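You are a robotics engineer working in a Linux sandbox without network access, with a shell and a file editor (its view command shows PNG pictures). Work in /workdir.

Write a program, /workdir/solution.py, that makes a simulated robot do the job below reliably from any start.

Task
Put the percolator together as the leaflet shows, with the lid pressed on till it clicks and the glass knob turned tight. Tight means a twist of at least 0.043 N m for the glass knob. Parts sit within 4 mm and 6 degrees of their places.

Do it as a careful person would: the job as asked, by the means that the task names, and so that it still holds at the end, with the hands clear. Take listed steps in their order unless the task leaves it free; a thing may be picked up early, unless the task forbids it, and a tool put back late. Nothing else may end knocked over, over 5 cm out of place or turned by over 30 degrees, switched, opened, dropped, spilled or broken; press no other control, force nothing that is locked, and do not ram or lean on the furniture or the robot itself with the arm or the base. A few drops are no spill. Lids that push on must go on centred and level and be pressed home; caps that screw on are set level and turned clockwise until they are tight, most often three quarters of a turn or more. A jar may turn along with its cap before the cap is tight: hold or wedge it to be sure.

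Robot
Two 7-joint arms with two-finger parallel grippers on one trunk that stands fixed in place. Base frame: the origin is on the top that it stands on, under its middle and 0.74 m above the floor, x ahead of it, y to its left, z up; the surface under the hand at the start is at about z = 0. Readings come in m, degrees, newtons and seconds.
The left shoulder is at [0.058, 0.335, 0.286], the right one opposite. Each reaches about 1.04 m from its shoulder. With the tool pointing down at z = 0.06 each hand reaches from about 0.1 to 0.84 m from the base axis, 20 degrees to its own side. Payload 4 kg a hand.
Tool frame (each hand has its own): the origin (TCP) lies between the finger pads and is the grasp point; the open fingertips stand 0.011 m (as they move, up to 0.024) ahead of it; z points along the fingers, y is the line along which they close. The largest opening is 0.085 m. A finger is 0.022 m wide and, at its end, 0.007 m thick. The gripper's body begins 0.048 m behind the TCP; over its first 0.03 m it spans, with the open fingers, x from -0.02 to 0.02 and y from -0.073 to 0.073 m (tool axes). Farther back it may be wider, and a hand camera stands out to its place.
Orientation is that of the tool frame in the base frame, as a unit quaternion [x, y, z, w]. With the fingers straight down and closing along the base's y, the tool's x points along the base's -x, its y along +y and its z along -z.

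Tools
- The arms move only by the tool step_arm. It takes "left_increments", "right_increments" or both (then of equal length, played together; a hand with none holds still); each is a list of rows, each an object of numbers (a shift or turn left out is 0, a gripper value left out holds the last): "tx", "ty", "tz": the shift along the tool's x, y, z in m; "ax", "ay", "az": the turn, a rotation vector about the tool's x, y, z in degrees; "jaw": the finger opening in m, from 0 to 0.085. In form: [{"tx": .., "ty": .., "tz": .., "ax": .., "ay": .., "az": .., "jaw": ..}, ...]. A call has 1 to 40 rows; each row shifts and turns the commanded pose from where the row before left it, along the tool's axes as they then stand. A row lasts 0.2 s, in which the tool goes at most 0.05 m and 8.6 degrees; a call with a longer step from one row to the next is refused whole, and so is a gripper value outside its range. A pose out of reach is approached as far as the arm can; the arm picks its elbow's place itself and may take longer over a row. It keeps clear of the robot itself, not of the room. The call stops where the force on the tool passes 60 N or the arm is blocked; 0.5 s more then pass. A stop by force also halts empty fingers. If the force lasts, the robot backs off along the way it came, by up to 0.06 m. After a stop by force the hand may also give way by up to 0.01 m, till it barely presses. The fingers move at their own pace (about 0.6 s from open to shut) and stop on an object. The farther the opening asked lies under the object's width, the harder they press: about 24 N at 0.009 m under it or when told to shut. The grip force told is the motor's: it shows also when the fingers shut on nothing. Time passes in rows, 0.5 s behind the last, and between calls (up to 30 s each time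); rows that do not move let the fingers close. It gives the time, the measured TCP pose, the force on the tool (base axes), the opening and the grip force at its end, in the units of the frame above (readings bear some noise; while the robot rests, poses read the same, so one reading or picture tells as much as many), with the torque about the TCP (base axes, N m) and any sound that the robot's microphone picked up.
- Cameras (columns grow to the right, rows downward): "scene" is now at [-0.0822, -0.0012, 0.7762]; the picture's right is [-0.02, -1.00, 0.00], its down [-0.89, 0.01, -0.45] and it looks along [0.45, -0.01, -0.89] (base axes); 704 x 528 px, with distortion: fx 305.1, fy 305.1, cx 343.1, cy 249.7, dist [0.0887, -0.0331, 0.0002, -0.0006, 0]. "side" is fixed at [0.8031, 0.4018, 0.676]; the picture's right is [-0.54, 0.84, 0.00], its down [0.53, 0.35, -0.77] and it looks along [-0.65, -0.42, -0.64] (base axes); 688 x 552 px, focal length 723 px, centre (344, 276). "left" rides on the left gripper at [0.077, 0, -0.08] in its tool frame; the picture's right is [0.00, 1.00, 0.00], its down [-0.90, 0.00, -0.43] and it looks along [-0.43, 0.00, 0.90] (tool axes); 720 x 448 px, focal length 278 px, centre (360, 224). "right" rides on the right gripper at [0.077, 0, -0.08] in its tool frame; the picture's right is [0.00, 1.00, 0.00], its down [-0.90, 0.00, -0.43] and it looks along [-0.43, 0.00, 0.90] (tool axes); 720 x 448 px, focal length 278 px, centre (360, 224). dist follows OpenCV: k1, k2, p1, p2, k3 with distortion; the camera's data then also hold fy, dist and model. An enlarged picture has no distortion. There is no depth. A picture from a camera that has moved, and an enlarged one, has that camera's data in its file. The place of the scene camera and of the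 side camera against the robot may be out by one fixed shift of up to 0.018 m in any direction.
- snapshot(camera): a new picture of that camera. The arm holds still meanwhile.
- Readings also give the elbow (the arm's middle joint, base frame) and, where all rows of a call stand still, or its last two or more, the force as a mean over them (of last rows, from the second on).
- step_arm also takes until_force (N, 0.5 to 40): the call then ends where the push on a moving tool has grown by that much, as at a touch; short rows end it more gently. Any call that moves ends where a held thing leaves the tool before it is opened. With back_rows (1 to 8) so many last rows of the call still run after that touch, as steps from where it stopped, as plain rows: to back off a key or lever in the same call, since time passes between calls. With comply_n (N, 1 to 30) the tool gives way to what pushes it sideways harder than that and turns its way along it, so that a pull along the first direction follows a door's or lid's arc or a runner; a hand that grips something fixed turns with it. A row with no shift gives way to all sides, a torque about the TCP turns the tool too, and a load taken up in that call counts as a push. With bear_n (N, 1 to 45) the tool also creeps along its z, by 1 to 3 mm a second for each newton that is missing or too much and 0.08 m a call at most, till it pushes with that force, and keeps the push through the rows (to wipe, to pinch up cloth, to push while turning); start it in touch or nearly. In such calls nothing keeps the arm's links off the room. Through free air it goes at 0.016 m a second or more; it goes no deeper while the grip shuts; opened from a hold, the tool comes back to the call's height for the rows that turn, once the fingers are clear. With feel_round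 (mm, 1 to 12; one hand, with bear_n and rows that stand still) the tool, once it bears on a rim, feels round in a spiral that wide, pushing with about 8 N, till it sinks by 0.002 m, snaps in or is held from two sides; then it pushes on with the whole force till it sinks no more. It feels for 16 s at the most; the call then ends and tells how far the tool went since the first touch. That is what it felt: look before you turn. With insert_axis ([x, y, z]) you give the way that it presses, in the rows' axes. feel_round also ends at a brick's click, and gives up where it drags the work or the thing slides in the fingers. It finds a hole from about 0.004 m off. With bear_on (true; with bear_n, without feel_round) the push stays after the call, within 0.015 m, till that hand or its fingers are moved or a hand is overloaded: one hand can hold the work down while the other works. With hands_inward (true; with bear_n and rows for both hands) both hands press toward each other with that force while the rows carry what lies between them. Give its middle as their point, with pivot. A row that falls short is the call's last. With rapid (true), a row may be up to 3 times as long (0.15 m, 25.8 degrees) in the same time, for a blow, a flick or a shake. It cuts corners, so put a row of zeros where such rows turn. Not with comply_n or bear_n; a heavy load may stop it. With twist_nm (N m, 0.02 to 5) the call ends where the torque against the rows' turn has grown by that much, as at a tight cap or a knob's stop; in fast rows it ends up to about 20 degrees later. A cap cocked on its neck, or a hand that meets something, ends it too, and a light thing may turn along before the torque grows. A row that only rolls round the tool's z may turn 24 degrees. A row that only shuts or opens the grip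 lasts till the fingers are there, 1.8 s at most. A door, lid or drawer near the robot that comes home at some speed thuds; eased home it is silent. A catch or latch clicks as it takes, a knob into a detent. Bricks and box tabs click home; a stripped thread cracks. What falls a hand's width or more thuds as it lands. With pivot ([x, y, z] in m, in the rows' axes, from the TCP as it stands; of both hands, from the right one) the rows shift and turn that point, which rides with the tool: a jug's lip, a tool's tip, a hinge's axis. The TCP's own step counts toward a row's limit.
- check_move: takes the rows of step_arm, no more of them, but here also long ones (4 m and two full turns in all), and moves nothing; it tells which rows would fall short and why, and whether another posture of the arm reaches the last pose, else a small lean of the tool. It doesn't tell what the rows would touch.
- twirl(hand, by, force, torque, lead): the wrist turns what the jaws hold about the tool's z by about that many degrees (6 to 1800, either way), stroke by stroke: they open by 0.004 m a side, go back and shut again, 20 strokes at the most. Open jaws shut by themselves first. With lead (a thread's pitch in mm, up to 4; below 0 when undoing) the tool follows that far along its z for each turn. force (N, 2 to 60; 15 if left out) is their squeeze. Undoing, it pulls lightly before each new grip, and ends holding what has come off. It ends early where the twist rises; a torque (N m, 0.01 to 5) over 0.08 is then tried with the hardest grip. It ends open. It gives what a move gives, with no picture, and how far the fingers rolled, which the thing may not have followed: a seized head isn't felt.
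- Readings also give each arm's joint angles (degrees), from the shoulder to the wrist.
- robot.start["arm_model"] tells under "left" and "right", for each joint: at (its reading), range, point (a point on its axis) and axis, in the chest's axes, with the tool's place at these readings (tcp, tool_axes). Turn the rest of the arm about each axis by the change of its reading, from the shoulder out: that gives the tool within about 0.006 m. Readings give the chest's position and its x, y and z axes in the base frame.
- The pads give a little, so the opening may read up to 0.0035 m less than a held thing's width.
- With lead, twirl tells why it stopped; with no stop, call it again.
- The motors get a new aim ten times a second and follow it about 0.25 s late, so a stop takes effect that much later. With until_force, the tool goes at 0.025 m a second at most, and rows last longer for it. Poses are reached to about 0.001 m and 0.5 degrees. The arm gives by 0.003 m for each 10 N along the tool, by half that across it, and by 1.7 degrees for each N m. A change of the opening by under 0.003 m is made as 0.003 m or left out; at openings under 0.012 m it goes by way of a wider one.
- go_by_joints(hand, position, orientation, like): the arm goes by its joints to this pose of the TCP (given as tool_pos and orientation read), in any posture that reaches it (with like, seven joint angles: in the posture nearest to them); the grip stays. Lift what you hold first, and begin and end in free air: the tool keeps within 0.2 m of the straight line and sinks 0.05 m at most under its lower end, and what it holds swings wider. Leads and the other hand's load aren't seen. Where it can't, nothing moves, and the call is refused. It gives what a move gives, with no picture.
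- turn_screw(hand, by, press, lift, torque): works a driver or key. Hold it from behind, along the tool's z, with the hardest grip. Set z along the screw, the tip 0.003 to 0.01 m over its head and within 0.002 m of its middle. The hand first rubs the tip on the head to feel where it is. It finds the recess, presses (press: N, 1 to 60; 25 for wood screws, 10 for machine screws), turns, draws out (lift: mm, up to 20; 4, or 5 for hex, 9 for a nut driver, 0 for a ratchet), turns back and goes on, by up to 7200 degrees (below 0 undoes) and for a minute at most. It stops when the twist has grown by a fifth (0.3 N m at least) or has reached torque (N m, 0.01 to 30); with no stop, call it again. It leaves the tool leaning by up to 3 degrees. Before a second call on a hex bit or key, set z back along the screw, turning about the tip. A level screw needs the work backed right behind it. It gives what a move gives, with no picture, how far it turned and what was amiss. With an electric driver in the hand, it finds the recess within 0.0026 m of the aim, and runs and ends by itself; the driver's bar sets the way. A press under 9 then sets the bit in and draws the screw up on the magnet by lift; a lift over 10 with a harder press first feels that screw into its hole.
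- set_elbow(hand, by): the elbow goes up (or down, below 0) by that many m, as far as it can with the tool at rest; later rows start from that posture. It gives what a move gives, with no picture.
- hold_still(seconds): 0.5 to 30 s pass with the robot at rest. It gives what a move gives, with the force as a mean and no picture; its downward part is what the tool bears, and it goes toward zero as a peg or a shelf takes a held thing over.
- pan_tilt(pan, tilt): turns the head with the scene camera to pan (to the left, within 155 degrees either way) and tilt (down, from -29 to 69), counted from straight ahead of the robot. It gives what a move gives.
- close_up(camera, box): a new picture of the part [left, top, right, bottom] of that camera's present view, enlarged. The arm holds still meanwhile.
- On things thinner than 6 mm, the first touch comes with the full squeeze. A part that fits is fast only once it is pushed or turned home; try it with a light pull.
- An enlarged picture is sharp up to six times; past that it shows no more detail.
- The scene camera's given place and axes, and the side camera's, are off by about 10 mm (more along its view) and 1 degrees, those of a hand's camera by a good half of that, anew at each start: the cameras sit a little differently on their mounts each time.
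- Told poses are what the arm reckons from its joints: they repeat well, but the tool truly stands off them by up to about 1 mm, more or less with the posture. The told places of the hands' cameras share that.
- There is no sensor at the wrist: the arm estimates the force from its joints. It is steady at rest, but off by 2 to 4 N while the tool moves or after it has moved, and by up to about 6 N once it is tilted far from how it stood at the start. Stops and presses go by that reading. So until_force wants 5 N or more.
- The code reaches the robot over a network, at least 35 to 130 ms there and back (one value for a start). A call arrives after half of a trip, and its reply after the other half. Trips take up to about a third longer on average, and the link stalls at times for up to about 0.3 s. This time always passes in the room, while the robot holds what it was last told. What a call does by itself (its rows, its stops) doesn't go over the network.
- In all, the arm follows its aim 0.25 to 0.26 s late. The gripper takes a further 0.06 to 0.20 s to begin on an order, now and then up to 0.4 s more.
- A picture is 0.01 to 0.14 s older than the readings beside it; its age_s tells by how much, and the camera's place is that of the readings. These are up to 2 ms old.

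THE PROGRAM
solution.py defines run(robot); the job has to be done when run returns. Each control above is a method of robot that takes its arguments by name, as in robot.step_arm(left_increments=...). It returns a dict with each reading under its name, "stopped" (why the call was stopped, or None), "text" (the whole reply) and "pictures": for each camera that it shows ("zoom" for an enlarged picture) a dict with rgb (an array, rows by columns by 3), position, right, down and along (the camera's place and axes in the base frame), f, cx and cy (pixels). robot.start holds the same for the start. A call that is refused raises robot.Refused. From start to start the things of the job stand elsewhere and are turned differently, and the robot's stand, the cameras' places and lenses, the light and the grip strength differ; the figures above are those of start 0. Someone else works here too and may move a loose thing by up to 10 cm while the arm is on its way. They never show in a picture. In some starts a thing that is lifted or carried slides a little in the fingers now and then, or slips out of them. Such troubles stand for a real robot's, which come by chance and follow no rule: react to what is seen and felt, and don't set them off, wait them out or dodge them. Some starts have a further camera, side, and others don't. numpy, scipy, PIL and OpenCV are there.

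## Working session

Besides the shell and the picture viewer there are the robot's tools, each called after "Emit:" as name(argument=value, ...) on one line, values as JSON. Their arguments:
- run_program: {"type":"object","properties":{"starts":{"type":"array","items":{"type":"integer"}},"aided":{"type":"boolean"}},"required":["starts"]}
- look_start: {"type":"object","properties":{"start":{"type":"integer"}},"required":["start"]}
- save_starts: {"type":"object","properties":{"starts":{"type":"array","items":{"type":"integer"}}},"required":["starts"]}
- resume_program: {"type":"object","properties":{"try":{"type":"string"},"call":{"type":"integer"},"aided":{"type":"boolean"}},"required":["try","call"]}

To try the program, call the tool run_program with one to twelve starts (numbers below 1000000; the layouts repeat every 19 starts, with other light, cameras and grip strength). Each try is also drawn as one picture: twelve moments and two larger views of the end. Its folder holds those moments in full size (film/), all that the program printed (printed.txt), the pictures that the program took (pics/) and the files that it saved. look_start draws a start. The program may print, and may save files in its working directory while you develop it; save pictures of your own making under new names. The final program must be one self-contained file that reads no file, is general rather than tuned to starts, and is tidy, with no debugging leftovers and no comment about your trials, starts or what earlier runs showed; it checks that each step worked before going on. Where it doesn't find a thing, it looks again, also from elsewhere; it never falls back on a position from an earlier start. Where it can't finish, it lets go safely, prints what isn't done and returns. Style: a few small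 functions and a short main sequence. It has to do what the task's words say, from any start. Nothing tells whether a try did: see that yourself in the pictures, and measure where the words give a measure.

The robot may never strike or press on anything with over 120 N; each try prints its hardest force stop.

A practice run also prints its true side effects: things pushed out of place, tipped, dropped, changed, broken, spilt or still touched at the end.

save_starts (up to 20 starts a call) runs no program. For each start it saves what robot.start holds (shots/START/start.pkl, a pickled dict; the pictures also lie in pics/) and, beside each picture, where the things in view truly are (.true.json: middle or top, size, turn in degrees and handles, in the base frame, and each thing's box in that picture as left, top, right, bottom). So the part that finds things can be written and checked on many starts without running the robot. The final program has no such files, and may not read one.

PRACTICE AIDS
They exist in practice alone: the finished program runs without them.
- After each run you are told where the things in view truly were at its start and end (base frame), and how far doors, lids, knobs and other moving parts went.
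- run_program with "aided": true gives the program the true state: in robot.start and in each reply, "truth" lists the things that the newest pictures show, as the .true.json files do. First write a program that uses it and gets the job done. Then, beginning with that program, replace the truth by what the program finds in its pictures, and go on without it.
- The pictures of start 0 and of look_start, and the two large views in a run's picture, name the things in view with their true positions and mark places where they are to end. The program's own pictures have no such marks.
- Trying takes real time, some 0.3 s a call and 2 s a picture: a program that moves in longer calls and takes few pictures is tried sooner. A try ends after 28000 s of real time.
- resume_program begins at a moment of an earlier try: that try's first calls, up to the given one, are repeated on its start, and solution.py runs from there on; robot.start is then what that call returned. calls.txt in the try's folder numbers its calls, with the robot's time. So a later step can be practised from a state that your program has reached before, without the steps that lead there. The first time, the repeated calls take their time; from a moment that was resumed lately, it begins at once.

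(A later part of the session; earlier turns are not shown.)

```bash
cd /workdir && cat src/e_plan.py
```

```text
# ---------------------------------------------------------------- planning

# Each part is centred on what it goes onto, its foot ends at the seat, and it may come to rest that much short of it.
Part = namedtuple('Part', 'onto seat short')
PARTS = {
    'stem': Part('pot', 0.004, 0.012),
    'spring': Part('stem', 0.048, 0.01),
    'basket': Part('stem', 0.066, 0.006),
    'filter': Part('basket', 0.070, 0.006),
    'spreader': Part('stem', 0.116, 0.006),
    'lid': Part('pot', 0.122, 0.005),
    'knob': Part('lid', 0.144, 0.004),
}
# A part is gripped on a band of this width, at this height over its foot and this far behind the fingertips.
# It goes into the pot by its first band. The others, of which those with a roll are end to end, serve when it has fallen over.
Band = namedtuple('Band', 'width height depth roll', defaults=[0])
BANDS = {
    'stem': [Band(0.0088, 0.127, 0.012), Band(0.0088, 0.065, 0.012)],
    'spring': [Band(0.0138, 0.011, 0.004), Band(0.0177, 0.009, 0.005, 90)],
    'basket': [Band(0.0134, 0.037, 0.012), Band(0.0822, 0.018, 0.012), Band(0.05, 0.025, -0.022, 90)],
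    'filter': [Band(0.0214, 0.010, 0.006), Band(0.0722, 0.001, 0.008)],
    'spreader': [Band(0.0172, 0.009, 0.005)],
    'lid': [Band(0.0298, 0.023, 0.003)],
    'knob': [Band(0.0328, 0.017, 0.005), Band(0.0312, 0.0156, 0.008, 90)],
}
TIPPED = {'basket': [40], 'filter': [70]}  # tilts from which a part drops onto its foot by itself
LEANS = (-41, 71)  # the leans of the hand that are considered
BOARD = 0.008  # the thickness of the boards on which the parts are laid out
ONWARD, ASIDE = ('into pot', 'righted'), ('aside',)  # the aims with which a part may be taken
Plan = namedtuple('Plan', 'arm part band slant grasp aim goal')


def gape(band):
    return min(band.width + 0.016, 0.085)


def post(x, y, radius, low, high):
    return np.vstack([ring(radius, z, 24)[0] + [x, y, 0] for z in np.arange(low, high, 0.02)])


def cheapest(options, extra):
    """Of the (cost, option) pairs, the one that costs least with its extra cost added."""
    least = np.inf, None
    for cost, option in sorted(options, key=lambda pair: pair[0]):
        if cost < least[0] and (cost := cost + extra(option)) < least[0]:
            least = cost, option
    return least


def grasp_on(part, band, slant):
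    """The tool pose that grips the part at this slant to its axis, with the fingertips off the part and the table."""
    depth = abs(np.cos(np.radians(slant))) * band.depth + abs(np.sin(np.radians(slant))) * 0.008
    at = part.at @ tool_pose(UP * band.height, 0, slant, band.roll) @ pose(UP * (depth - fingertip(band.width)))
    corners = list(product((-0.011, 0.011), (-band.width / 2 - 0.004, band.width / 2 + 0.004), [fingertip(band.width)]))
    floor = part.points()[:, 2].min()
    for lift in np.arange(0, 0.012, 0.001):
        tips = carry(raised(at, lift), corners)
        if min(part.distance(tips).min(), tips[:, 2].min() - floor) > 0.0015:
            break
    return raised(at, lift)


def grasps(part, band):
    """All grasps that close about level, each as its slant, the part turned to face it, and the tool pose."""
    part = lying(part.name, part.middle, heading(part.axis), part.tilt)
    for turn, slant in product(range(0, 360, 15), range(-180, 180, 180 if band.roll else 10)):
        _, lean, roll = attitude(part.at @ tool_pose(UP, turn, slant, band.roll))
        if LEANS[0] < lean < LEANS[1] and abs(roll) < 12:
            turned = Thing(part.name, part.at @ pose(yaw=turn))
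            yield slant, turned, grasp_on(turned, band, slant)


def aligned(at, held, foot):
    """The tool pose next to the given one in which the held part stands upright on this point."""
    part = held.moved(at)
    return pose(foot) @ nudge([0, 0, 0, *np.cross(part.axis, UP)]) @ pose(-part.foot) @ at


def viewpoint(at, held, foot):
    """A pose in which the camera sees past the held part, straight down onto the point."""
    back = unit(at[:3, 0] * [1, 1, 0]) * max(held.radius + 0.018, 0.05)
    return aligned(at, held, foot - back + UP * 0.025)


def hover(arm, grasp):
    """A pose from which to look down on a grasp, leant as little as the reach allows."""
    place = aloft(raised(grasp, 0.1))[:3, 3]
    poses = [tool_pose(place, heading(grasp[:, 0]), lean) for lean in (0, 10, -10, 20, -20, 30, -30, 40)]
    return next((at for at in poses if arm.strain(at) < np.inf), poses[0])


def effort(arm, at):
    """How little a pose suits the arm, the more so if it has been tried in vain."""
    tried = sum(2 + 15 * (gap_between(at, other) < 0.09) for other in arm.tried)
    return arm.strain(at) + 40 * max(0, -arm.side * at[1, 3]) + tried


def crowding(arm, at, band, points, part, others=()):
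    """The cost of coming straight down to the part past the points, and of the other poses that go with that."""
    column = [raised(at, z) for z in (0, 0.012, 0.025, 0.06, 0.1, 0.15)]
    strain = max(arm.strain(other) for other in (column[3], *others))
    if (strain == np.inf or Hand(at, gape(band)).lowest() < BOARD + 0.001
            or any(room(other, gape(band), part.points()) < 0 for other in column[:4])):
        return np.inf
    least = min(room(other, gape(band), points) for other in (*column, *others))
    return strain / 2 + 1200 * max(0, 0.02 - least) if least > 0.003 else np.inf


class Planner:
    """Finds how to take one part and where to let go of it, past the things that are on the table."""

    def __init__(self, name, arms, stack, places, obstacles):
        self.arms, self.stack, self.goals, self.leads_on = arms, stack, {}, {}
        self.points = {arm: obstacles(arm, name) for arm in arms}
        self.round_pot = {arm: obstacles(arm, name, 'pot') for arm in arms}
        taken = KDTree(self.points[arms[0]][:, :2])
        self.places = [(cost + 8 / (taken.query(place[:2])[0] + 0.04), place) for cost, place in places]

    def in_pot(self, arm, held, band):
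        """The cost and the tool pose for letting go of the part in the pot, as deep as the hand has room."""
        inner = np.vstack([[thing.top] if thing.name == 'stem' else thing.points() for thing in self.stack])
        seat, entry = (self.stack[0].foot + UP * z for z in (PARTS[held.name].seat, max(thing.top[2] for thing in self.stack)))
        for drop in np.arange(0, 0.046, 0.002):
            goals = [pose(seat + UP * drop, yaw) @ inv(held.at) for yaw in range(0, 360, 30)]
            if room(goals[0], gape(band), inner) > 0.005:
                return cheapest([(300 * drop + effort(arm, at), at) for at in goals], lambda at: crowding(
                    arm, at, band, self.round_pot[arm], held.moved(at), [viewpoint(at, held, entry)]))
        return np.inf, None

    def on_table(self, arm, held, band, tilts):
        """The cost and the tool pose for setting the part down within these tilts, where it can well be taken again."""
        goals = []
        for (tilt, height), side in product(rests(held.name, TIPPED), (1, -1)):
            rest = lying(held.name, UP * height, 0, side * tilt).at @ pose(yaw=band.roll) @ inv(held.at)
            _, lean, roll = attitude(rest)
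            if tilts[0] < tilt < tilts[1] and LEANS[0] < lean < LEANS[1] and abs(roll) < 3:
                goals += [(tilt + cost + effort(arm, at), at)
                          for cost, place in self.places for yaw in range(0, 360, 30) for at in [pose(place, yaw) @ rest]]

        def extra(at):
            part = held.moved(at)
            cost, key = crowding(arm, at, band, self.points[arm], part), tuple(np.round(part.at[:3, 2:] * 50).flat)
            if cost < np.inf and part.tilt > 80 and key not in self.leads_on:
                self.leads_on[key] = any(self.cost(plan) < np.inf for _, plan in self.options(part, ONWARD))
            return cost + 60 * (not self.leads_on.get(key, True))

        return cheapest(goals, extra)

    def goal(self, plan):
        arm, part, band, slant, grasp, aim, _ = plan
        if (key := (arm, band, slant, aim, round(part.tilt / 10))) not in self.goals:
            held, tilts = part.moved(inv(grasp)), (-1, part.tilt - 20) if aim == 'righted' else (part.tilt - 20, part.tilt + 20)
            self.goals[key] = self.in_pot(arm, held, band) if aim == 'into pot' else self.on_table(arm, held, band, tilts)
        return self.goals[key]

    def options(self, part, aims):
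        for arm, band in product(self.arms, BANDS[part.name][:None if part.tilt > 30 else 1]):
            for (slant, turned, grasp), aim in product(grasps(part, band), aims):
                if aim != 'into pot' or band == BANDS[part.name][0] and abs(slant) <= 40:
                    cost = effort(arm, grasp) + (abs(slant) if aim == 'into pot' else 100)
                    yield cost, Plan(arm, turned, band, slant, grasp, aim, None)

    def cost(self, plan):
        cost = crowding(plan.arm, plan.grasp, plan.band, self.points[plan.arm], plan.part, [hover(plan.arm, plan.grasp)])
        return cost + self.goal(plan)[0] if cost < np.inf else cost

    def easiest(self, part, aims):
        """The easiest plan with one of these aims, if there is any."""
        plan = cheapest(self.options(part, aims), self.cost)[1]
        return plan and plan._replace(goal=self.goal(plan)[1])
```

```bash
cd /workdir && cat src/f_task.py
```

```text
# ---------------------------------------------------------------- the job

TILES = list(product((0.28, 0.68), (0.33, 0, -0.33)))  # the middles of the scene camera's close-ups


class Bench:
    """The robot, and what it knows of the things before it."""

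    def __init__(self, robot):
        self.robot = robot
        self.arms = [Arm(robot, 'left', 1), Arm(robot, 'right', -1)]
        self.things = {}  # where each thing on the table was last seen
        self.done = []  # the parts that are in the pot
        self.places = []  # where a part could be set down
        self.mistaken = []  # places where a closer look did not bear out a match
        self.drift = np.zeros(3)  # the error of the scene camera's place
        self.scene = self.plan = None

    def seat(self, name):
        return Thing(name, pose(self.things['pot'].foot + UP * PARTS[name].seat))

    def stack(self):
        return [self.things['pot'], *map(self.seat, self.done)]

    def clicked(self):
        return any(arm.clicked for arm in self.arms)

    def others(self, *but):
        return [thing for name, thing in self.things.items() if name not in but]

    def spread(self):
        """The outline of all that is known to stand on the table."""
        points = np.vstack([arm.shoulder for arm in self.arms] + [thing.points() for thing in self.others()])
        return cv2.convexHull(np.float32(points[:, :2]).copy())

    def obstacles(self, arm, *but):
        robot = [post(0, 0, 0.06, 0, 0.7)] + [post(*other.shoulder[:2], 0.07, 0, 0.35) for other in self.arms]
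        robot += [post(*other.home[:2, 3], 0.08, 0.34, 0.7) for other in self.arms if other is not arm]
        parts = self.stack()[1:] if 'pot' in self.things and 'pot' not in but else []
        return np.vstack(robot + [thing.points() for thing in self.others(*but) + parts])

    def park(self, *but):
        for arm in self.arms:
            if arm not in but:
                arm.park(self.obstacles(arm))

    def travel(self, arm, goal):
        self.park(arm)
        arm.travel(goal, self.obstacles(arm))

    # ------------------------------------------------------------ looking

    def scene_view(self, point, radius):
        picture = close_up(self.robot, 'scene', self.scene, np.array(point), radius)
        return View({**picture, 'position': picture['position'] + self.drift})

    def hand_views(self):
        """Close-ups from the hands, high over one part of the table after another."""
        for (x, y), arm in product(((0.3, 0.1), (0.3, 0.35), (0.55, 0.35), (0.55, 0.1)), self.arms):
            if not arm.held:
                self.travel(arm, tool_pose((x, y * arm.side, 0.36)))
                yield [(arm.look(centre, 0.12), centre, 0.1) for centre in grid((x, y * arm.side), 0.09, 0.18)]

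    def pick_out(self, name, sights, fallen):
        """The best match for a thing in these views, away from what is known to be something else."""
        found = best(Thing(name, thing.at, thing.match - 2 * max(0, outside(self.spread(), thing.middle) - 0.18))
                     for view, centre, span in sights for thing in find(view.cover(self.others()), name, centre, span, fallen)
                     if all(norm(thing.middle - place) > 0.02 for place in self.mistaken))
        return found if seen(found) else None

    def survey(self, names, wanted):
        """Looks for the named things with the scene camera, and goes on with the hands' for the one that is wanted."""
        self.park(*(arm for arm in self.arms if arm.held))
        sights = [(self.scene_view((*centre, 0), 0.2), centre, 0.2) for centre in TILES]
        views = [view for view, *_ in sights]
        self.things = {thing.name: thing for thing in self.others(*names)}
        self.things['leaflet'] = find_leaflet(self.scene_view((0.4, 0, 0), 1), views)
        for name in names:
            found = self.pick_out(name, sights, fallen=name == wanted and self.plan is not None)
            if name == wanted and not found:
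                found = next(filter(None, (self.pick_out(name, nearer, True) for nearer in self.hand_views())), None)
            if found and name == 'pot':
                self.set_pot(found, views, found.foot[2])
            elif found:
                self.things[name] = found
        self.places = bare_places(views, self.spread())
        if wanted not in self.things:
            self.mistaken = []
            raise Trouble(f'the {wanted} is nowhere to be seen')

    def facing(self):
        return heading(self.things['fittings'].at[:, 0]) if 'fittings' in self.things else None

    def set_pot(self, seen, views, floor=0.):
        self.things['pot'] = Thing('pot', pose((*seen.foot[:2], floor)))
        self.things['fittings'] = find_fittings(views, self.things['pot'], self.stack()[1:], self.facing())

    def follow_pot(self, view, span, *wider):
        """Finds the pot again, by its rim or its lid. Tells how far it has moved, or None if it isn't seen."""
        pot = self.things['pot']
        marks = [pot] * ('lid' not in self.done) + [self.seat('lid')] * ('spreader' in self.done)
        found = best(fit(thing, [view], (5, 5, 0.5, 0, 0, 0), 0.0015, 0.006) for mark in marks
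                     for thing in search(view, mark.name, mark.foot, span, [(0, mark.middle[2] - 0.004)]))
        if seen(found):
            self.set_pot(found, [view, *wider])
            return norm(found.foot[:2] - pot.foot[:2])

    def calibrate(self, arm):
        """Finds how the hand's camera sits on its mount, from where the pot shows when seen from five sides."""
        sights, arm.mount = [], np.eye(4)
        for turn, offset in ((0, (0, 0, 0.17)), (100, (0, 0.04, 0.09)), (0, (-0.06, 0, 0.08)), (-100, (0, -0.04, 0.09)),
                             (0, (0.02, 0, 0.08))):
            pot = self.things['pot']
            yaw = heading(pot.foot - arm.shoulder) + turn
            self.travel(arm, tool_pose(carry(pose(pot.top, yaw), offset), yaw))
            view = arm.look(pot.top, 0.085 if sights else 0.18)
            found = best(find(view, 'pot', pot.foot, 0.04 if sights else 0.13))
            if not seen(found):
                del self.things['pot']
                raise Trouble('the pot is not where it was')
            found = fit(found, [view], (5, 5, 10, 1, 1, 0), 0.0015, 0.005)
            self.things['pot'] = Thing('pot', pose((*found.top[:2], 0)))
            sights.append((view.told, carry(view.to_camera, found.top)))

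        def misses(guess):
            rim = [*guess[6:], pot.height]
            return np.concatenate([carry(told @ nudge(guess[:6]), point) - rim for told, point in sights] + [guess[:6] * 0.02])

        solved = least_squares(misses, [0] * 6 + [*pot.foot[:2]], x_scale=0.01, loss='soft_l1', f_scale=0.0005)
        if abs(solved.fun).max() > 0.004:
            raise Trouble('the views of the pot do not agree')
        arm.mount = nudge(solved.x[:6])
        self.follow_pot(arm.look(pot.top, 0.11), 0.02)

    def prepare(self):
        """Finds the pot, puts the three cameras right by it, and then finds the parts."""
        self.robot.pan_tilt(pan=0, tilt=58)
        self.scene = View(self.robot.snapshot(camera='scene')['pictures']['scene'])
        self.survey(['pot'], 'pot')
        for arm in self.arms:
            self.calibrate(arm)
        self.park()
        pot = self.things['pot']
        view = self.scene_view(pot.middle, 0.13)
        found = best(fit(thing, [view], (20, 20, 20, 1, 1, 0), 0.003, 0.01) for thing in find(view, 'pot', pot.foot, 0.05))
        if seen(found):
            self.drift += pot.middle - found.middle
        self.survey(self.loose(), 'stem')

    def loose(self):
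        """The parts that are not yet in the pot, those that are easiest to see first."""
        return [name for name in ('basket', 'lid', 'filter', 'spreader', 'stem', 'knob', 'spring') if name not in self.done]

    def inspect(self, arm, name):
        """Finds the part again from above, with its neighbours, and returns a close view of it."""
        part = self.things.pop(name)
        view = arm.look(part.middle, 0.16)
        for other in self.others('leaflet', 'pot', 'fittings'):
            found = refit(other, [view], 0.003, 0.01)
            if found.match > 0.5:
                self.things[other.name] = found
        for guess in apart(find(view.cover(self.others()), name, part.middle, 0.12, part.tilt > 30), 0.04, 3):
            view = arm.look(guess.middle, 1.3 * guess.size + 0.015).cover(self.others())
            found = best(find(view, name, guess.middle, 0.015, part.tilt > 30))
            if seen(found):
                self.things[name] = found
                return view
        self.mistaken.append(part.middle)
        raise Trouble(f'the {name} is not where it was seen')

    def sight(self, arm, goal):
        """Brings the held part next to the pot's axis, and returns the point at which it has to enter."""
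        for _ in range(4):
            entry = self.things['pot'].foot + UP * max(thing.top[2] for thing in self.stack())
            self.travel(arm, viewpoint(goal, arm.held, entry))
            view = arm.look(entry, 0.075).cover([arm.held.moved(arm.at)])
            moved = self.follow_pot(view, 0.03)
            if moved is not None and moved < 0.008:
                break
            if moved is None:
                arm.go(raised(arm.at, 0.1))
                if self.follow_pot(arm.look(entry, 0.2).cover([arm.held.moved(arm.at)]), 0.13) is None:
                    self.survey(['pot'], 'pot')
        else:
            raise Trouble('the pot is not found again')
        arm.check_grip()
        onto = next(thing for thing in self.stack() if thing.name == PARTS[arm.held.name].onto)
        if onto.name == 'stem':
            view = arm.look(onto.top, 0.015).cover([arm.held.moved(arm.at)])
            onto = Thing('tip', pose(onto.top - UP * Thing('tip').height))
        onto = fit(onto, [view], (2, 2, 0.3, 0, 0, 0), 0.001, 0.004)
        return np.r_[onto.top[:2], entry[2]]

    def in_place(self, arm, name):
        """The part as two views into the pot show it, if it sits where it belongs."""
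        views = []
        for turn in (-40, 40):
            pot = self.things['pot']
            yaw = heading(pot.foot - arm.shoulder) + turn
            self.travel(arm, tool_pose(carry(pose(pot.foot, yaw), (0.02, 0, 0.23)), yaw))
            if not views:
                self.follow_pot(arm.look(pot.top, 0.1), 0.03)
            seat = self.seat(name)
            views.append(arm.look(seat.middle, seat.size + 0.012))
        rest = [thing for thing in self.stack() if thing.name != name]
        part = fit(seat, views, (2, 2, 3, 1, 1, 0), 0.0015, 0.004, rest)
        shown = np.mean([view.evidence(part, rest) for view in views]) > 0.35
        off = part.middle - seat.middle
        play = 1.7 if name == 'lid' and not self.clicked() else 1  # Till it is pressed home, the lid rides on the rim.
        return part if shown and max(norm(off[:2]), abs(off[2])) < 0.004 * play and part.tilt < 5 * play else None

    # ------------------------------------------------------------ handling

    def choose(self, name, aims):
        """The easiest plan that is within reach all the way. A part that can't be brought onward is set aside."""
        for _ in range(4):
            planner = Planner(name, self.arms, self.stack(), self.places, self.obstacles)
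            plan = planner.easiest(self.things[name], aims) or planner.easiest(self.things[name], ASIDE)
            if not plan:
                return None
            arm, grasp, goal = plan.arm, plan.grasp, plan.goal
            self.park(arm)
            if arm.reaches([aloft(arm.at), hover(arm, grasp), aloft(grasp), grasp, aloft(grasp), aloft(goal), goal]):
                return plan
            arm.tried += [grasp, goal]

    def grip(self, arm, part, band, grasp):
        arm.move(raised(grasp, 0.02))
        arm.lower(grasp)
        if arm.at[2, 3] > grasp[2, 3] + 0.004:
            raise Trouble(f'the fingers met something beside the {part.name}')
        arm.jaw(0)
        if abs(arm.opening - band.width) > 0.004:
            raise Trouble(f'the fingers missed the {part.name}')
        arm.held = part.moved(inv(arm.at))

    def pick(self, name, aims):
        """Takes the part from the table, after a look from above and another from close by. Returns the plan, if it has one."""
        plan = self.choose(name, aims)
        for _ in range(3):
            place = self.things[name].middle
            arm = plan.arm if plan else min(self.arms, key=lambda arm: abs(norm(place - arm.shoulder) - 0.45))
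            self.travel(arm, hover(arm, plan.grasp if plan else tool_pose(place, heading(place - arm.shoulder))))
            view = self.inspect(arm, name)
            plan = self.choose(name, aims)
            if not plan:
                return None
            if plan.arm is arm and norm(self.things[name].middle - place) < 0.04:
                break
        arm = plan.arm
        arm.tried.append(plan.grasp)
        arm.jaw(gape(plan.band))
        self.travel(arm, raised(plan.grasp, 0.045))
        closer = arm.look(plan.part.middle, 1.3 * plan.part.size + 0.005).cover(self.others(name))
        part = refit(plan.part, [view, closer], 0.0015, 0.004)
        if not seen(refit(part, [closer], 0.0006, 0.001)):
            raise Trouble(f'the {name} has moved')
        self.plan = plan._replace(part=part, grasp=part.at @ inv(plan.part.at) @ plan.grasp)
        self.grip(arm, part, plan.band, self.plan.grasp)
        arm.tried.append(plan.goal)
        del self.things[name]
        return self.plan

    def let_go(self, arm):
        arm.jaw(arm.opening + 0.01)
        arm.go(raised(arm.at, max(0.05, 0.2 - arm.at[2, 3])))

    def set_down(self, arm, goal):
        self.travel(arm, raised(goal, 0.03))
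        arm.lower(raised(goal, -0.008))
        self.things[arm.held.name] = arm.held.moved(arm.at)
        self.let_go(arm)

    def insert(self, arm, goal):
        """Lowers the held part to its seat. Where it catches, it is lifted, sighted anew and tried a little aside."""
        name, end = arm.held.name, self.plan.part.moved(goal @ inv(self.plan.grasp)).foot[2]
        for aside in ((0, 0), (1.3, 0), (-1.3, 0), (0, 1.2), (0, -1.2), (2.8, 0), (-2.8, 0)):
            entry, aside = self.sight(arm, goal), goal[:3, :2] @ aside * [0.001, 0.001, 0]
            for height in (0.025, 0.014, 0.005):
                arm.move(aligned(goal, arm.held, entry + aside + UP * height))
            # The basket's long tube takes the stem along, back to the middle of the pot.
            middle = self.things['pot'].foot if name == 'basket' else entry
            arm.lower(aligned(goal, arm.held, np.r_[middle[:2], end - 0.002] + aside))
            if arm.held.moved(arm.at).foot[2] < end + PARTS[name].short:
                return self.let_go(arm)
        raise Trouble(f'the {name} does not go in')

    def clear_way(self, name):
        """Takes up a part that crowds this one."""
        points = self.things[name].points()
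        for gap, other in sorted((other.distance(points).min(), other.name) for other in self.others() if other.name in PARTS):
            if other != name and gap < 0.07 and (plan := self.pick(other, ASIDE)):
                return plan
        self.mistaken.append(self.things.pop(name).middle)
        raise Trouble(f'no hand can take the {name} as it lies')

    def bring(self, name):
        """Takes the part to the pot, after setting it upright or within easier reach where that is needed."""
        for _ in range(6):
            plan = self.pick(name, ONWARD) or self.clear_way(name)
            if plan.aim == 'into pot':
                return self.insert(plan.arm, plan.goal)
            self.set_down(plan.arm, plan.goal)
        raise Trouble(f'the {name} does not stand up')

    def put_in(self, name):
        taken = name not in self.things and self.plan and self.plan.part.name == name
        if not (taken and self.in_place(self.plan.arm, name)):
            if name not in self.things:
                self.survey(self.loose(), name)
            self.bring(name)
            if not self.in_place(self.plan.arm, name):
                raise Trouble(f'the {name} is not seen in its place')
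        self.done.append(name)
        self.mistaken = []
        for arm in self.arms:
            arm.tried = []

    def regrip(self, name, turn):
        """Grips the topmost part from straight above, the hand turned by so much from its middle position."""
        arm = min(self.arms, key=lambda arm: arm.strain(tool_pose(self.seat(name).top, heading(self.seat(name).top - arm.shoulder)))
                  + (arm is not self.plan.arm))
        part = self.in_place(arm, name)
        if not part:
            raise Trouble(f'the {name} is not seen in its place')
        part = Thing(name, pose((*part.middle[:2], self.seat(name).foot[2]), heading(part.foot - arm.shoulder) + turn))
        band = BANDS[name][0]
        arm.jaw(gape(band))
        self.travel(arm, raised(grasp_on(part, band, 0), 0.04))
        self.grip(arm, part, band, grasp_on(part, band, 0))
        arm.held = None
        return arm, part, band

    def press_lid(self):
        arm = self.regrip('lid', 0)[0]
        for force in (30, 45, 45):
            arm.step([{}] * 12, bear_n=force)
            if self.clicked():
                return self.let_go(arm)
        raise Trouble('the lid does not click')

    def pot_facing(self, arm):
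        """How the pot is turned. The hand on the knob hides its one side from either camera, so both are asked."""
        top = self.things['pot'].top
        self.follow_pot(arm.look(top, 0.12), 0.01, self.scene_view(top, 0.12).cover([Hand(arm.at, arm.opening)]))
        return self.facing()

    def tighten_knob(self):
        """Turns the knob, pressing the pot onto the table, till the pot turns along, which takes well over the twist asked."""
        arm, knob, band = self.regrip('knob', 72)
        grasp, before = grasp_on(knob, band, 0), self.pot_facing(arm)
        for stroke in range(1, 49):
            arm.step([{'az': 6}] * 3, bear_n=10)
            if wrap(before - self.pot_facing(arm)) > 6:
                self.let_go(arm)
                if not self.in_place(arm, 'knob') or wrap(before - self.pot_facing(arm)) < 4:
                    raise Trouble('the knob is not sure to be tight')
                return
            if stroke % 8 == 0:
                arm.jaw(gape(band))
                grasp[:2, 3] = self.things['pot'].foot[:2]
                arm.go(raised(grasp, 0.01))
                self.grip(arm, knob, band, grasp)
                arm.held = None
        raise Trouble('the knob does not get tight')

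    def recover(self):
        """Sets down whatever is held where it was taken from, and parks the arms."""
        for arm in self.arms:
            if arm.held:
                self.set_down(arm, self.plan.grasp)
            elif arm.at[2, 3] < 0.2:
                self.let_go(arm)
        self.park()


def attempt(bench, step):
    """Tells whether the step worked, at the first go or a later one."""
    for retry in range(12):
        try:
            if retry:
                bench.recover()
            step()
            return True
        except (Trouble, bench.robot.Refused) as trouble:
            print(trouble)
    return False


def run(robot):
    bench = Bench(robot)
    steps = [('find the pot and its parts', bench.prepare)]
    for name in PARTS:
        steps.append((f'put in the {name}', partial(bench.put_in, name)))
        if name == 'lid':
            steps.append(('press the lid home', bench.press_lid))
    steps.append(('turn the knob tight', bench.tighten_knob))
    while steps and attempt(bench, steps[0][1]):
        steps.pop(0)
    attempt(bench, bench.recover)
    print('Not done: ' + ', '.join(title for title, _ in steps) if steps else 'The percolator is together.')
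```

```bash
cd /workdir && cat dev/build.sh dev/sabotage.py dev/hooks.py dev/lib.py dev/t_lying.py dev/t_mc.py; ls runs | tail -30
```

```text
#!/bin/bash
cd /workdir; if [ "$1" = final ]; then cat src/*.py > solution.py; else cat src/*.py dev/hooks.py $1 > solution.py; fi; python3 -c "import ast;ast.parse(open('solution.py').read())"; wc -l solution.py


# ==== practice only: let go of parts while tilted, to exercise the recovery ====
import os as _os
_start=int(_os.getcwd().split('start')[-1]) if 'start' in _os.getcwd() else 0
_rng=np.random.default_rng(_start)
_todo=[{'stem':(0.03,35),'filter':(0.14,60)},{'spring':(0.1,20),'basket':(0.07,65)},{'stem':(0.1,15),'knob':(0.1,40)},{'spring':(0.15,0),'basket':(0.14,40),'spreader':(0.15,0),'knob':(0.15,0)}][_start%4]
_pick=Bench.pick
def _p(s,name,aims):
    plan=_pick(s,name,aims)
    if plan and name in _todo:
        up,lean=_todo.pop(name); arm=plan.arm
        arm.go(raised(arm.at,max(up,0.16)))
        goal=tool_pose(arm.at[:3,3]+[0.05,0,0],heading(arm.at[:3,3]-arm.shoulder),lean)
        with suppress(OutOfReach):
            arm.go(goal); arm.lower(raised(goal,up-max(up,0.16)))
        arm.jaw(0.085); arm.step([{}]*5); arm.tried=[]
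        raise Trouble(f'TEST: dropped the {name}')
    return plan
Bench.pick=_p


# ==== DEV HOOKS ====
import pickle as _pk, time as _tm
_F=open('dev.txt','w');_print=print
def print(*a,**k): _print(*a,file=_F,flush=True); (len(a)==1 and str(a[0])[0] not in ' #') and _print(*a)
_LOG=[];_J=[];_T={};_S={}
_N={'stem':'pump stem','spring':'basket spring','basket':'coffee basket','filter':'filter disc','spreader':'spreader plate','lid':'percolator lid','knob':'glass knob','pot':'percolator pot'}
def _r(v,k=1e3,n=1): return (np.asarray(v,float)*k).round(n).tolist()
def _err(t):
    x=_T.get(_N.get(t.name))
    if not x: return ''
    c=np.array(x['centre'])
    if t.name=='pot': a=np.radians(x['yaw']); c=c-0.0175*np.array([np.cos(a),np.sin(a),0])
    return f" err{_r(t.middle-c)} tt{x['tilt']}"
def _d(t): return 'None' if t is None else f"{t.name} m{t.match:.2f} {_r(t.foot)} t{t.tilt:.1f}"+_err(t)
class _Robot:
    def __init__(s,r): s.r=r; s.start=r.start; s.Refused=r.Refused; s.n=0; s.t=0
    def __getattr__(s,k):
        def f(**a):
            s.n+=1; r=getattr(s.r,k)(**a)
            if 'truth' in r and r['pictures']:
                for t in r['truth']: _T[t['name']]=t
            if k=='check_move' and 'short' in r['text']: print('   CHECK',r['text'][:200])
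            if 't' in r:
                s.t=r['t']; _S['last']=r
                n=[l for l in r['text'].split('head pan')[1].split('\n')[1:] if l and 'so far' not in l]
                if n: print(f'   [{s.n}] NOTE',[l[:90] for l in n])
                for l in r['text'].split('\n'):
                    if 'out of reach' in l: print(f'   [{s.n}] SHORT',l[:6],l[50:190])
                _J.append(r['left_joint angles']+r['right_joint angles'])
                if k=='go_by_joints': print(f'   [{s.n}] UNWIND',a['hand'],_J[-2][7*(a['hand']=='right'):][:7] if len(_J)>1 else '',r[a['hand']+'_joint angles'])
                for h in ('left','right'):
                    e=r[h+'_elbow']
                    if e[2]<0.3 or abs(e[1])>0.68: print('   ELBOW',h,e,r[h+'_joint angles'])
            for c,p in r.get('pictures',{}).items():
                q={x:y for x,y in p.items() if x!='rgb'}; q['jpg']=cv2.imencode('.jpg',p['rgb'][:,:,::-1],[1,96,cv2.IMWRITE_JPEG_SAMPLING_FACTOR,cv2.IMWRITE_JPEG_SAMPLING_FACTOR_444])[1]
                _LOG.append(dict(call=s.n,cam=a.get('camera'),pic=q,truth=r.get('truth'),name=_S.get('where'),
                    arms={x.name:(x.at,x.opening,x.mount,x.held and (x.held.name,x.held.at)) for x in _S['b'].arms},things={k:t.at for k,t in _S['b'].things.items()},done=list(_S['b'].done)))
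            return r
        return f
def _wrap(cls,name,after):
    f=getattr(cls,name)
    def g(s,*a,**k):
        _S['where']=name; n=_S['r'].n
        if name in ('put_in','press_lid','tighten_knob','prepare'): print(f'## {name} {a} call {n} t {_S["r"].t:.0f} pic {len(_LOG)}'); _save()
        pre=s.held if cls is Arm else None
        r=f(s,*a,**k); m=after(s,a,r,pre)
        if m: print(f' {name}[{len(_LOG)-1}]',m)
        return r
    setattr(cls,name,g)
def _save():
    b=_S['b']; _S.setdefault('states',{})[_S['r'].n]=dict(things={k:t.at for k,t in b.things.items()},done=list(b.done),places=list(b.places),drift=b.drift.copy(),mounts=[a.mount for a in b.arms])
_no=lambda s,a,r,p:None
for _k in ('put_in','press_lid','tighten_knob'): _wrap(Bench,_k,_no)
_wrap(Bench,'prepare',lambda s,a,r,p:f'drift {_r(s.drift)}')
_wrap(Bench,'survey',lambda s,a,r,p:''.join('\n      '+_d(t) for t in s.things.values()))
_wrap(Bench,'calibrate',lambda s,a,r,p:f'{a[0].name} {_r(a[0].mount[:3,3])} {_r(Rotation.from_matrix(a[0].mount[:3,:3]).as_rotvec(degrees=True),1,2)} res {_S.get("res")} '+_d(s.things['pot']))
_ls=least_squares
def least_squares(*a,**k):
    r=_ls(*a,**k); _S['res']=round(abs(r.fun).max()*1e3,2); return r
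_wrap(Bench,'inspect',lambda s,a,r,p:_d(s.things[a[1]]))
_wrap(Bench,'choose',lambda s,a,r,p:'NONE' if not r else f"{r.arm.name} grasp {_r(attitude(r.grasp),1,0)} goal {_r(r.goal[:3,3],1e3,0)} {_r(attitude(r.goal),1,0)} {r.aim} band {BANDS[a[0]].index(r.band)}")
_wrap(Bench,'grip',lambda s,a,r,p:_d(a[1])+f' w {a[0].opening} off {_r(a[0].at[:3,3]-a[3][:3,3])}')
_wrap(Bench,'sight',lambda s,a,r,p:f"{_r(r)} rel pot {_r((r-s.things['pot'].foot)[:2])} m{_S['fit'].match:.2f}"+_err(s.things['pot']))
_wrap(Bench,'in_place',lambda s,a,r,p:f"{'ok' if r else 'NO'} rel {_r(_S['fit'].middle-s.seat(a[1]).middle)} ev {_S['ev'][-2:]} "+_d(_S['fit']))
_wrap(Bench,'follow_pot',lambda s,a,r,p:(f"moved {r} yaw {heading(s.things['fittings'].at[:,0]):.1f} m{s.things['fittings'].match:.2f} true {[_T.get(_N[k],{}).get('yaw') for k in ('pot','lid','knob')]} z {s.plan.arm.at[2,3]:.4f} Mz {_S['last'][s.plan.arm.name+'_moment'][2]}" if r is None or r>0.005 or 'knob' in s.done else None) if s.plan else None)
_wrap(Arm,'check_grip',lambda s,a,r,p:f"shift {_r(s.held.middle-p.middle)} turn {angle(s.held.axis,p.axis):.1f} "+_d(s.held.moved(s.at)))
_wrap(Arm,'lower',lambda s,a,r,p:(f"off {_r(s.at[:3,3]-a[0][:3,3])} foot {s.held.moved(s.at).foot[2]*1e3:.1f} F {_S['last'][s.name+'_ft_force']}" if s.held else None))
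_fit=fit
def fit(*a,**k):
    _S['fit']=_fit(*a,**k); return _S['fit']
_ev=View.evidence
def _e(s,*a):
    r=_ev(s,*a); _S.setdefault('ev',[]).append(round(float(r),2)); return r
View.evidence=_e
_best=best
def best(x):
    r=_best(x)
    if r: _S['fit']=r
    return r
_init=Bench.__init__
def _i(s,r): _S['b']=s; _init(s,r)
Bench.__init__=_i
_run=run
def run(robot):
    _S['r']=_Robot(robot)
    try: _run(_S['r'])
    finally:
        _pk.dump(_LOG,open('log.pkl','wb')); _pk.dump(_S.get('states'),open('states.pkl','wb')); print('   JOINTS',np.min(_J,0).round(),np.max(_J,0).round()); np.save('joints.npy',_J); print('calls',_S['r'].n,'t',_S['r'].t)
import sys,pickle,glob,json,time,types
sys.path[:0]=['/workdir/w']
from sheet import sheet
import numpy as np,cv2
cv2.setNumThreads(1)
def source(): return ''.join(open(f).read() for f in sorted(glob.glob('/workdir/src/*.py')))
open('/workdir/w/sol.py','w').write(source())
from sol import *
import sol
NAME={'stem':'pump stem','spring':'basket spring','basket':'coffee basket','filter':'filter disc','spreader':'spreader plate','lid':'percolator lid','knob':'glass knob','pot':'percolator pot','leaflet':'percolator leaflet'}
def true(start):
    T={}
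    for s in (start%19,start%19+19):
      for f in glob.glob(f'/workdir/shots/{s}/pics/*.true.json'):
        for t in json.load(open(f))['things']: T[t['name']]=t
    out={k:T[n] for k,n in NAME.items() if n in T}
    for k,t in out.items():
        t['c']=np.array(t['centre'])
        if k=='pot': a=np.radians(t['yaw']); t['c']=t['c']-0.0175*np.array([np.cos(a),np.sin(a),0])
    return out
def draw(view,things,im=None,col=(0,0,255)):
    if im is None: im=(255*np.clip(view.image,0,1)**1.5).astype(np.uint8)[:,:,::-1].copy()
    for t in things:
        for p in view.project(carry(t.at,view.marks(t)[0])): cv2.circle(im,tuple(np.round(p*16).astype(int).tolist()),10,col,-1,cv2.LINE_AA,4)
    return im
def mountof(x):
    m=np.eye(4); m[:3,:3]=Rotation.from_rotvec(x[:3]).as_matrix().T; m[:3,3]=x[3:6]; return m
def tool(r,h):
    T=np.eye(4);T[:3,:3]=Rotation.from_quat(r[h+'_orientation']).as_matrix();T[:3,3]=r[h+'_tool_pos']; return T
SURVEY=sorted(glob.glob('/workdir/runs/01[34]_start*'),key=lambda s:int(s.split('start')[1]))
def crop(v,things,c,r,n=280,gain=1.5):
    p=v.project(c); w=int(r/v.pixel(c)); k=n/(2*w)
    im=cv2.resize(cv2.getRectSubPix(v.image[:,:,::-1].copy(),(2*w,2*w),tuple(p)),(n,n),interpolation=cv2.INTER_CUBIC)
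    im=(255*np.clip((im-im.mean())*gain+.5,0,1)).astype(np.uint8)
    for t in things:
        for q in v.project(carry(t.at,v.marks(t)[0])): cv2.circle(im,tuple(((q-p)*k+n/2-.5).round().astype(int).tolist()),1,(0,0,255),-1)
    return im
def tile(s,c):
    L=pickle.load(open([x for x in SURVEY if x.endswith('start%d'%s)][0]+'/log.pkl','rb'))
    return min([View(l['pic']) for l in L[1:]],key=lambda v:norm(v.project(c)-[352,262]))
def load(run):
    d=sorted(glob.glob(f'/workdir/runs/{run}') or glob.glob(f'/workdir/runs/{run}*'))[0]; L=pickle.load(open(d+'/log.pkl','rb'))
    for l in L: l['pic']['rgb']=cv2.imdecode(l['pic']['jpg'],1)[:,:,::-1]
    return L
def view(l,cover=True):
    if l['cam']=='scene': return View(l['pic'])
    at,op,mount,held=l['arms'][l['cam']]; v=View(l['pic'],mount)
    return v.cover([Hand(at,op)]) if cover else v
def held(l):
    at,op,mount,h=l['arms'][l['cam']]; return Thing(h[0],at@h[1])
def known(l): return {k:Thing(k,a) for k,a in l['things'].items()}
def truth(l,k):
    return next((t for t in l['truth'] or [] if t['name']==NAME[k]),None)
np.set_printoptions(suppress=True,linewidth=200)
def polar(v,at,h,r0,r1,n=160,m=720,gain=2):
    a=np.linspace(0,2*np.pi,m,endpoint=False)+np.radians(heading(carry(inv(at),v.eye))); r=np.linspace(r1,r0,n)[:,None]/1e3
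    P=carry(at,np.dstack([r*np.cos(a),r*np.sin(a),h/1e3+0*r*a]))
    im=cv2.remap(v.image[:,:,::-1].copy(),v.project(P).astype(np.float32),None,cv2.INTER_CUBIC)
    im=(255*np.clip((im-im.mean())*gain+.5,0,1)).astype(np.uint8)
    for k in range(int(np.ceil(r0)),int(r1)+1):
        y=int(round((r1-k)/(r1-r0)*(n-1)))
        for x in range(0,m,90): cv2.line(im,(x,y),(x+6,y),(0,0,255),1)
        cv2.putText(im,str(k),(8,y+4),0,.35,(0,255,255),1)
    return im
def old(run,i):
    C=pickle.load(open('/workdir/w/cal8.pkl','rb')); l=_old(run)[i]; return View(l['pic'],mountof(C[l['hand']])),l
@lru_cache
def _old(run): return pickle.load(open(f'/workdir/runs/{run}_start4/log.pkl','rb'))
def centre(v,z=0.016):
    h,w=v.open.shape; d=inv(v.to_camera)[:3,:3]@np.r_[(np.array([w/2,h/2])-v.centre)/v.f,1]; return v.eye+d*(z-v.eye[2])/d[2]
from lib import *
from multiprocessing import Pool
def cases():
    out=[]
    for run,name in (('025_start62','stem'),('025_start66','stem'),('025_start61','basket'),('025_start65','basket'),('025_start59','basket')):
        L=load(run); S=pickle.load(open(f'/workdir/runs/{run}/states.pkl','rb')); drift=S[max(S)]['drift']; n={'scene':0,'hand':0}
        c=np.array([t for l in L for t in [truth(l,name)] if t][-1]['centre'])
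        first=next(i for i,l in enumerate(L) if truth(l,name) and norm(np.array(truth(l,name)['centre'])-c)<0.03)
        for i,l in enumerate(L):
            if i<first: continue
            if l['cam']=='scene' and l['name']=='survey' and n['scene']<6:
                v=View({**l['pic'],'position':l['pic']['position']+drift}); t=min(sol.TILES,key=lambda t:norm(t-centre(v)[:2]))
                if v.f<400: continue
                n['scene']+=1; out.append((run,i,name,v.cover([x for k,x in known(l).items() if k!=name and k in('pot','leaflet','fittings')]),np.array(t),0.2,c))
            if l['name']=='inspect' and n['hand']<6 and view(l).shows(c[None])[0]:
                n['hand']+=1; out.append((run,i,name,view(l).cover([x for k,x in known(l).items() if k!=name]),c+[0.01,-0.005,0],0.12 if n['hand']%2 else 0.015,c))
    return out
C=cases()
def one(k):
    run,i,name,v,cen,span,c=C[k]; t0=time.time()
    F=apart(find(v,name,cen,span,True),0.02,3)
    return f'{run} {i} {span} '+' | '.join(f"{'OK ' if norm(t.middle-c)<0.012 else ''}m{t.match:.2f} t{t.tilt:.0f} h{heading(t.axis):.0f} e{norm(t.middle-c)*1e3:.0f}" for t in F)+f' {time.time()-t0:.0f}s'
with Pool(2) as p:
    for o in p.imap(one,[k for k in range(len(C)) if C[k][2] in sys.argv[1]]): print(o,flush=True)
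from t_plan import *
from multiprocessing import Pool
def one(seed):
    rng=np.random.default_rng(seed); s=seed%19; b=bench(s); name=list(PARTS)[rng.integers(7)] if len(sys.argv)<4 else sys.argv[3]; fallen=sys.argv[2]=='fallen'
    if fallen and len(sys.argv)<4: name=['stem','spring','basket','knob'][rng.integers(4)]
    for k in PARTS:
        if k==name: break
        t=b.things.pop(k); b.done.append(k)
    t0=b.things.pop(name); pts=b.obstacles(b.arms[0])
    while True:
        a=rng.uniform(0,6.283); c=t0.middle[:2]+rng.uniform(0.05,0.1)*np.array([np.cos(a),np.sin(a)])
        R=rests(name); tilt,h=R[rng.integers(1,len(R))] if fallen else R[0]
        if name=='basket' and fallen: tilt,h=R[1]
        t=Thing(name,pose((*c,h),rng.uniform(0,360),tilt)@pose(-Thing(name).middle))
        if t.distance(pts).min()>0.005 and min(norm(c-x.middle[:2])-x.radius for x in b.others('leaflet','fittings'))>t.radius and min(norm(c-x.shoulder[:2]) for x in b.arms)>0.07+t.radius: break
    b.things[name]=t; out=f'{seed} L{s} {name} {c.round(2)} t{tilt} h{heading(t.axis):.0f}'; t0=time.time()
    for k in range(6):
        p=plan(b,name) or clear(b,name)
        if not p: out+=' NONE'; break
        g=attitude(p.grasp); out+=f" |{p.arm.name[0]} {g[0]:.0f},{g[1]:.0f}"
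        new=p.part.moved(p.goal@inv(p.grasp))
        if p.aim=='into pot': out+=f" d{(new.foot[2]-PARTS[name].seat)*1e3:.0f}"; break
        out+=f' {new.name[:3]} b{BANDS[new.name].index(p.band)}->t{new.tilt:.0f} {new.foot[:2].round(2)}'
        b.things[new.name]=Thing(new.name,pose(new.middle*[1,1,0])) if round(new.tilt) in TIPPED.get(new.name,[]) else new
    else: out+=' LOOP'
    return out+f' {time.time()-t0:.0f}s'
if __name__=='__main__':
    with Pool(2) as p:
        for o in p.imap(one,eval(sys.argv[1])): print(o,flush=True)
022_start9
023_start10
023_start13
023_start14
023_start15
023_start16
023_start17
023_start18
023_start5
023_start6
024_start41
024_start42
024_start43
024_start44
024_start45
024_start46
024_start47
024_start48
024_start49
024_start50
024_start51
024_start55
025_start59
025_start60
025_start61
025_start62
025_start64
025_start65
025_start66
025_start71
```

```bash
cd /workdir && export OMP_NUM_THREADS=1 OPENBLAS_NUM_THREADS=1 && cp -r src w/src_025 && cd dev && time python3 t_lying.py stem,basket; cat t_show.py t_plan.py
```

```text
025_start62 34 0.2 m0.20 t98 h78 e353 | m0.16 t100 h68 e338 | m0.15 t99 h-165 e252 3s
025_start62 35 0.2 m0.64 t97 h89 e346 | m0.28 t98 h-70 e313 | m0.23 t97 h98 e380 3s
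025_start62 36 0.2 m0.21 t98 h-176 e843 | m0.19 t99 h166 e697 | m0.17 t100 h-136 e640 3s
025_start62 37 0.2 OK m0.58 t99 h-10 e3 | OK m0.27 t99 h-0 e4 | m0.17 t98 h19 e201 3s
025_start62 38 0.2 m0.28 t98 h-58 e85 | m0.25 t99 h-75 e96 | m0.24 t97 h-77 e95 1s
025_start62 39 0.2 m0.25 t100 h-29 e624 | m0.24 t98 h-60 e799 | m0.17 t98 h10 e604 3s
025_start62 55 0.12 m0.35 t97 h-98 e64 | m0.32 t96 h88 e49 | m0.31 t98 h-97 e65 6s
025_start62 56 0.015 OK m0.60 t98 h-10 e2 | OK m0.20 t100 h-19 e7 | m0.15 t1 h164 e55 1s
025_start62 67 0.12 m0.37 t95 h90 e49 | m0.33 t97 h-97 e66 | m0.29 t97 h97 e35 6s
025_start62 68 0.015 OK m0.60 t97 h-10 e2 | OK m0.22 t100 h-19 e11 | OK m0.19 t101 h-1 e10 1s
025_start62 70 0.12 m0.21 t97 h21 e94 | m0.19 t100 h-38 e28 | m0.18 t101 h96 e70 5s
025_start62 71 0.015 OK m0.45 t98 h-10 e1 | OK m0.27 t101 h-30 e12 | m0.11 t99 h-166 e21 1s
025_start66 34 0.2 m0.20 t99 h154 e236 | m0.19 t102 h-85 e358 | m0.17 t99 h69 e409 3s
025_start66 35 0.2 m0.29 t98 h-89 e320 | m0.23 t98 h87 e492 | m0.20 t99 h154 e236 4s
025_start66 36 0.2 m0.18 t100 h177 e824 | m0.17 t103 h-173 e823 | m0.15 t99 h-166 e814 3s
025_start66 37 0.2 OK m0.59 t98 h-12 e4 | m0.25 t99 h29 e174 | m0.24 t99 h20 e175 3s
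025_start66 38 0.2 m0.16 t2 h-165 e111 | m0.15 t1 h-26 e106 0s
025_start66 39 0.2 m0.27 t100 h-30 e633 | m0.26 t98 h-20 e629 | m0.20 t97 h-40 e680 3s
025_start66 41 0.12 m0.42 t95 h88 e39 | m0.28 t97 h96 e39 | m0.25 t98 h-109 e78 6s
025_start66 42 0.015 OK m0.32 t99 h-11 e4 | m0.19 t100 h-1 e16 | m0.15 t1 h-156 e62 1s
025_start66 43 0.12 OK m0.43 t97 h-16 e7 | m0.30 t98 h-175 e44 | m0.28 t100 h-18 e23 5s
025_start66 44 0.015 OK m0.40 t98 h-10 e4 | OK m0.36 t99 h-19 e8 1s
025_start66 161 0.12 m0.40 t96 h87 e38 | m0.25 t100 h97 e45 6s
025_start66 162 0.015 OK m0.32 t99 h-11 e4 | m0.20 t99 h-0 e17 | m0.16 t98 h175 e17 1s
025_start61 67 0.2 m0.53 t90 h154 e497 | m0.46 t90 h-30 e589 | m0.39 t88 h154 e548 3s
025_start61 68 0.2 m0.32 t89 h78 e152 | m0.31 t87 h97 e265 | m0.27 t88 h-97 e153 3s
025_start61 69 0.2 m0.48 t2 h-73 e279 | m0.47 t90 h31 e496 | m0.44 t178 h-43 e277 3s
025_start61 70 0.2 m0.45 t91 h105 e446 | m0.34 t89 h107 e468 | m0.27 t90 h-58 e600 3s
025_start61 71 0.2 m0.69 t85 h-66 e205 | m0.63 t85 h-66 e219 | m0.37 t89 h107 e208 1s
025_start61 72 0.2 m0.58 t90 h-116 e504 | m0.54 t90 h-116 e483 | m0.52 t89 h65 e523 3s
025_start61 74 0.12 OK m0.72 t90 h38 e3 | OK m0.54 t90 h-138 e7 | m0.52 t89 h0 e144 3s
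025_start61 86 0.015 OK m0.70 t90 h38 e2 | OK m0.49 t90 h-137 e7 1s
025_start61 98 0.12 OK m0.71 t90 h38 e2 | m0.55 t89 h-0 e145 | OK m0.50 t89 h-137 e7 4s
025_start61 110 0.015 OK m0.73 t90 h38 e2 | OK m0.51 t89 h-137 e6 1s
025_start61 111 0.12 OK m0.76 t90 h38 e2 | m0.57 t88 h-49 e73 | OK m0.46 t90 h-138 e7 4s
025_start61 122 0.015 OK m0.67 t89 h39 e1 | OK m0.51 t90 h-137 e7 | OK m0.43 t89 h31 e9 1s
025_start65 67 0.2 m0.33 t88 h-30 e428 | m0.25 t86 h144 e429 | m0.23 t87 h148 e402 3s
025_start65 68 0.2 m0.43 t3 h-58 e253 | m0.39 t178 h-23 e253 | m0.27 t87 h-79 e198 3s
025_start65 69 0.2 m0.47 t89 h-154 e443 | m0.45 t90 h31 e543 | m0.43 t2 h-15 e254 3s
025_start65 70 0.2 m0.53 t88 h-68 e598 | m0.42 t89 h108 e491 | m0.25 t88 h-59 e569 3s
025_start65 71 0.2 m0.16 t87 h-94 e277 | m0.14 t88 h10 e221 | m0.10 t87 h110 e216 1s
025_start65 72 0.2 m0.77 t90 h-117 e582 | m0.68 t90 h69 e672 3s
025_start59 64 0.2 m0.51 t89 h148 e353 | OK m0.49 t178 h171 e2 | m0.38 t88 h116 e35 3s
025_start59 65 0.2 m0.52 t2 h-75 e287 | m0.50 t90 h-98 e273 | m0.47 t86 h78 e273 3s
025_start59 66 0.2 m0.49 t89 h-148 e613 | m0.43 t87 h-143 e667 | m0.32 t82 h-145 e706 3s
025_start59 67 0.2 m0.60 t89 h-68 e439 | m0.58 t89 h-67 e423 | m0.47 t89 h-68 e333 2s
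025_start59 68 0.2 m0.18 t86 h-2 e405 | m0.09 t87 h-95 e409 | m0.05 t86 h-97 e445 1s
025_start59 69 0.2 m0.66 t89 h-115 e618 | m0.53 t89 h-109 e636 | m0.37 t89 h66 e721 3s
from lib import *
# usage: run name idx...   crops round the true place
L=load(sys.argv[1]); name=sys.argv[2]; ims=[]
for i in eval(sys.argv[3]):
    l=L[i]; t=truth(l,name); v=view(l)
    if not t: print(i,'no truth'); continue
    c=np.array(t['centre']); print(i,l['cam'],l['name'],t['centre'],t['yaw'],t['tilt'],'px',round(v.pixel(c)*1e3,3),'in view',v.shows(c[None]),v.project(c).round())
    im=crop(v,[],c,Thing(name).size*2,330); cv2.putText(im,str(i),(5,20),0,.7,(0,0,255),2); ims.append(im)
while len(ims)%5: ims.append(0*ims[0])
cv2.imwrite('/workdir/w/a.png',np.vstack([np.hstack(ims[i:i+5]) for i in range(0,len(ims),5)]))
from lib import *
def bench(s):
    class R: pass
    R.start=pickle.load(open(f'/workdir/shots/{s}/start.pkl','rb'))
    b=Bench(R); T=true(s)
    for k,t in T.items():
        if k=='leaflet': b.things[k]=Thing(k,pose(t['c']*[1,1,0],t['yaw']+90))
        elif k=='pot': b.things[k]=Thing(k,pose(t['c']*[1,1,0])); b.things['fittings']=Thing('fittings',pose(t['c']*[1,1,0],t['yaw']))
        else:
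            yaw={(6,'knob'):-100,(10,'spring'):90}.get((s%19,k),0)
            b.things[k]=Thing(k,pose(t['c'],yaw,t['tilt'])@pose(-Thing(k).middle))
    d=[x for x in SURVEY if int(x.split('start')[1])%19==s%19][0]
    b.places=bare_places([View(l['pic']) for l in pickle.load(open(d+'/log.pkl','rb'))[1:]],b.spread())
    return b
def plan(b,name,aims=ONWARD):
    P=Planner(name,b.arms,b.stack(),b.places,b.obstacles); return P.easiest(b.things[name],aims) or P.easiest(b.things[name],ASIDE)
def clear(b,name):
    points = b.things[name].points()
    for gap, other in sorted((other.distance(points).min(), other.name) for other in b.others() if other.name in PARTS):
        if other != name and gap < 0.07 and (p := plan(b,other,ASIDE)): return p
if __name__=='__main__':
  for s in eval(sys.argv[1]):
    b=bench(s); out=f'{s:2d}'; t0=time.time()
    for name in PARTS:
        for k in range(4):
            p=plan(b,name)
            if not p: out+=f' {name} NONE'; break
            g=attitude(p.grasp); out+=f" |{name[:3]} {p.arm.name[0]} {g[0]:.0f},{g[1]:.0f}"
            new=p.part.moved(p.goal@inv(p.grasp))
            if p.aim=='into pot': out+=f" d{(new.foot[2]-PARTS[name].seat)*1e3:.0f}"; break
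            b.things[name]=new; out+=f' ->t{new.tilt:.0f} {np.round(attitude(p.goal)[:2])} {new.foot.round(2)}'
        t=b.things.pop(name); b.done.append(name)
    print(out,f'{time.time()-t0:.0f}s',flush=True)
real	1m10.648s
user	2m12.646s
sys	0m1.006s
```

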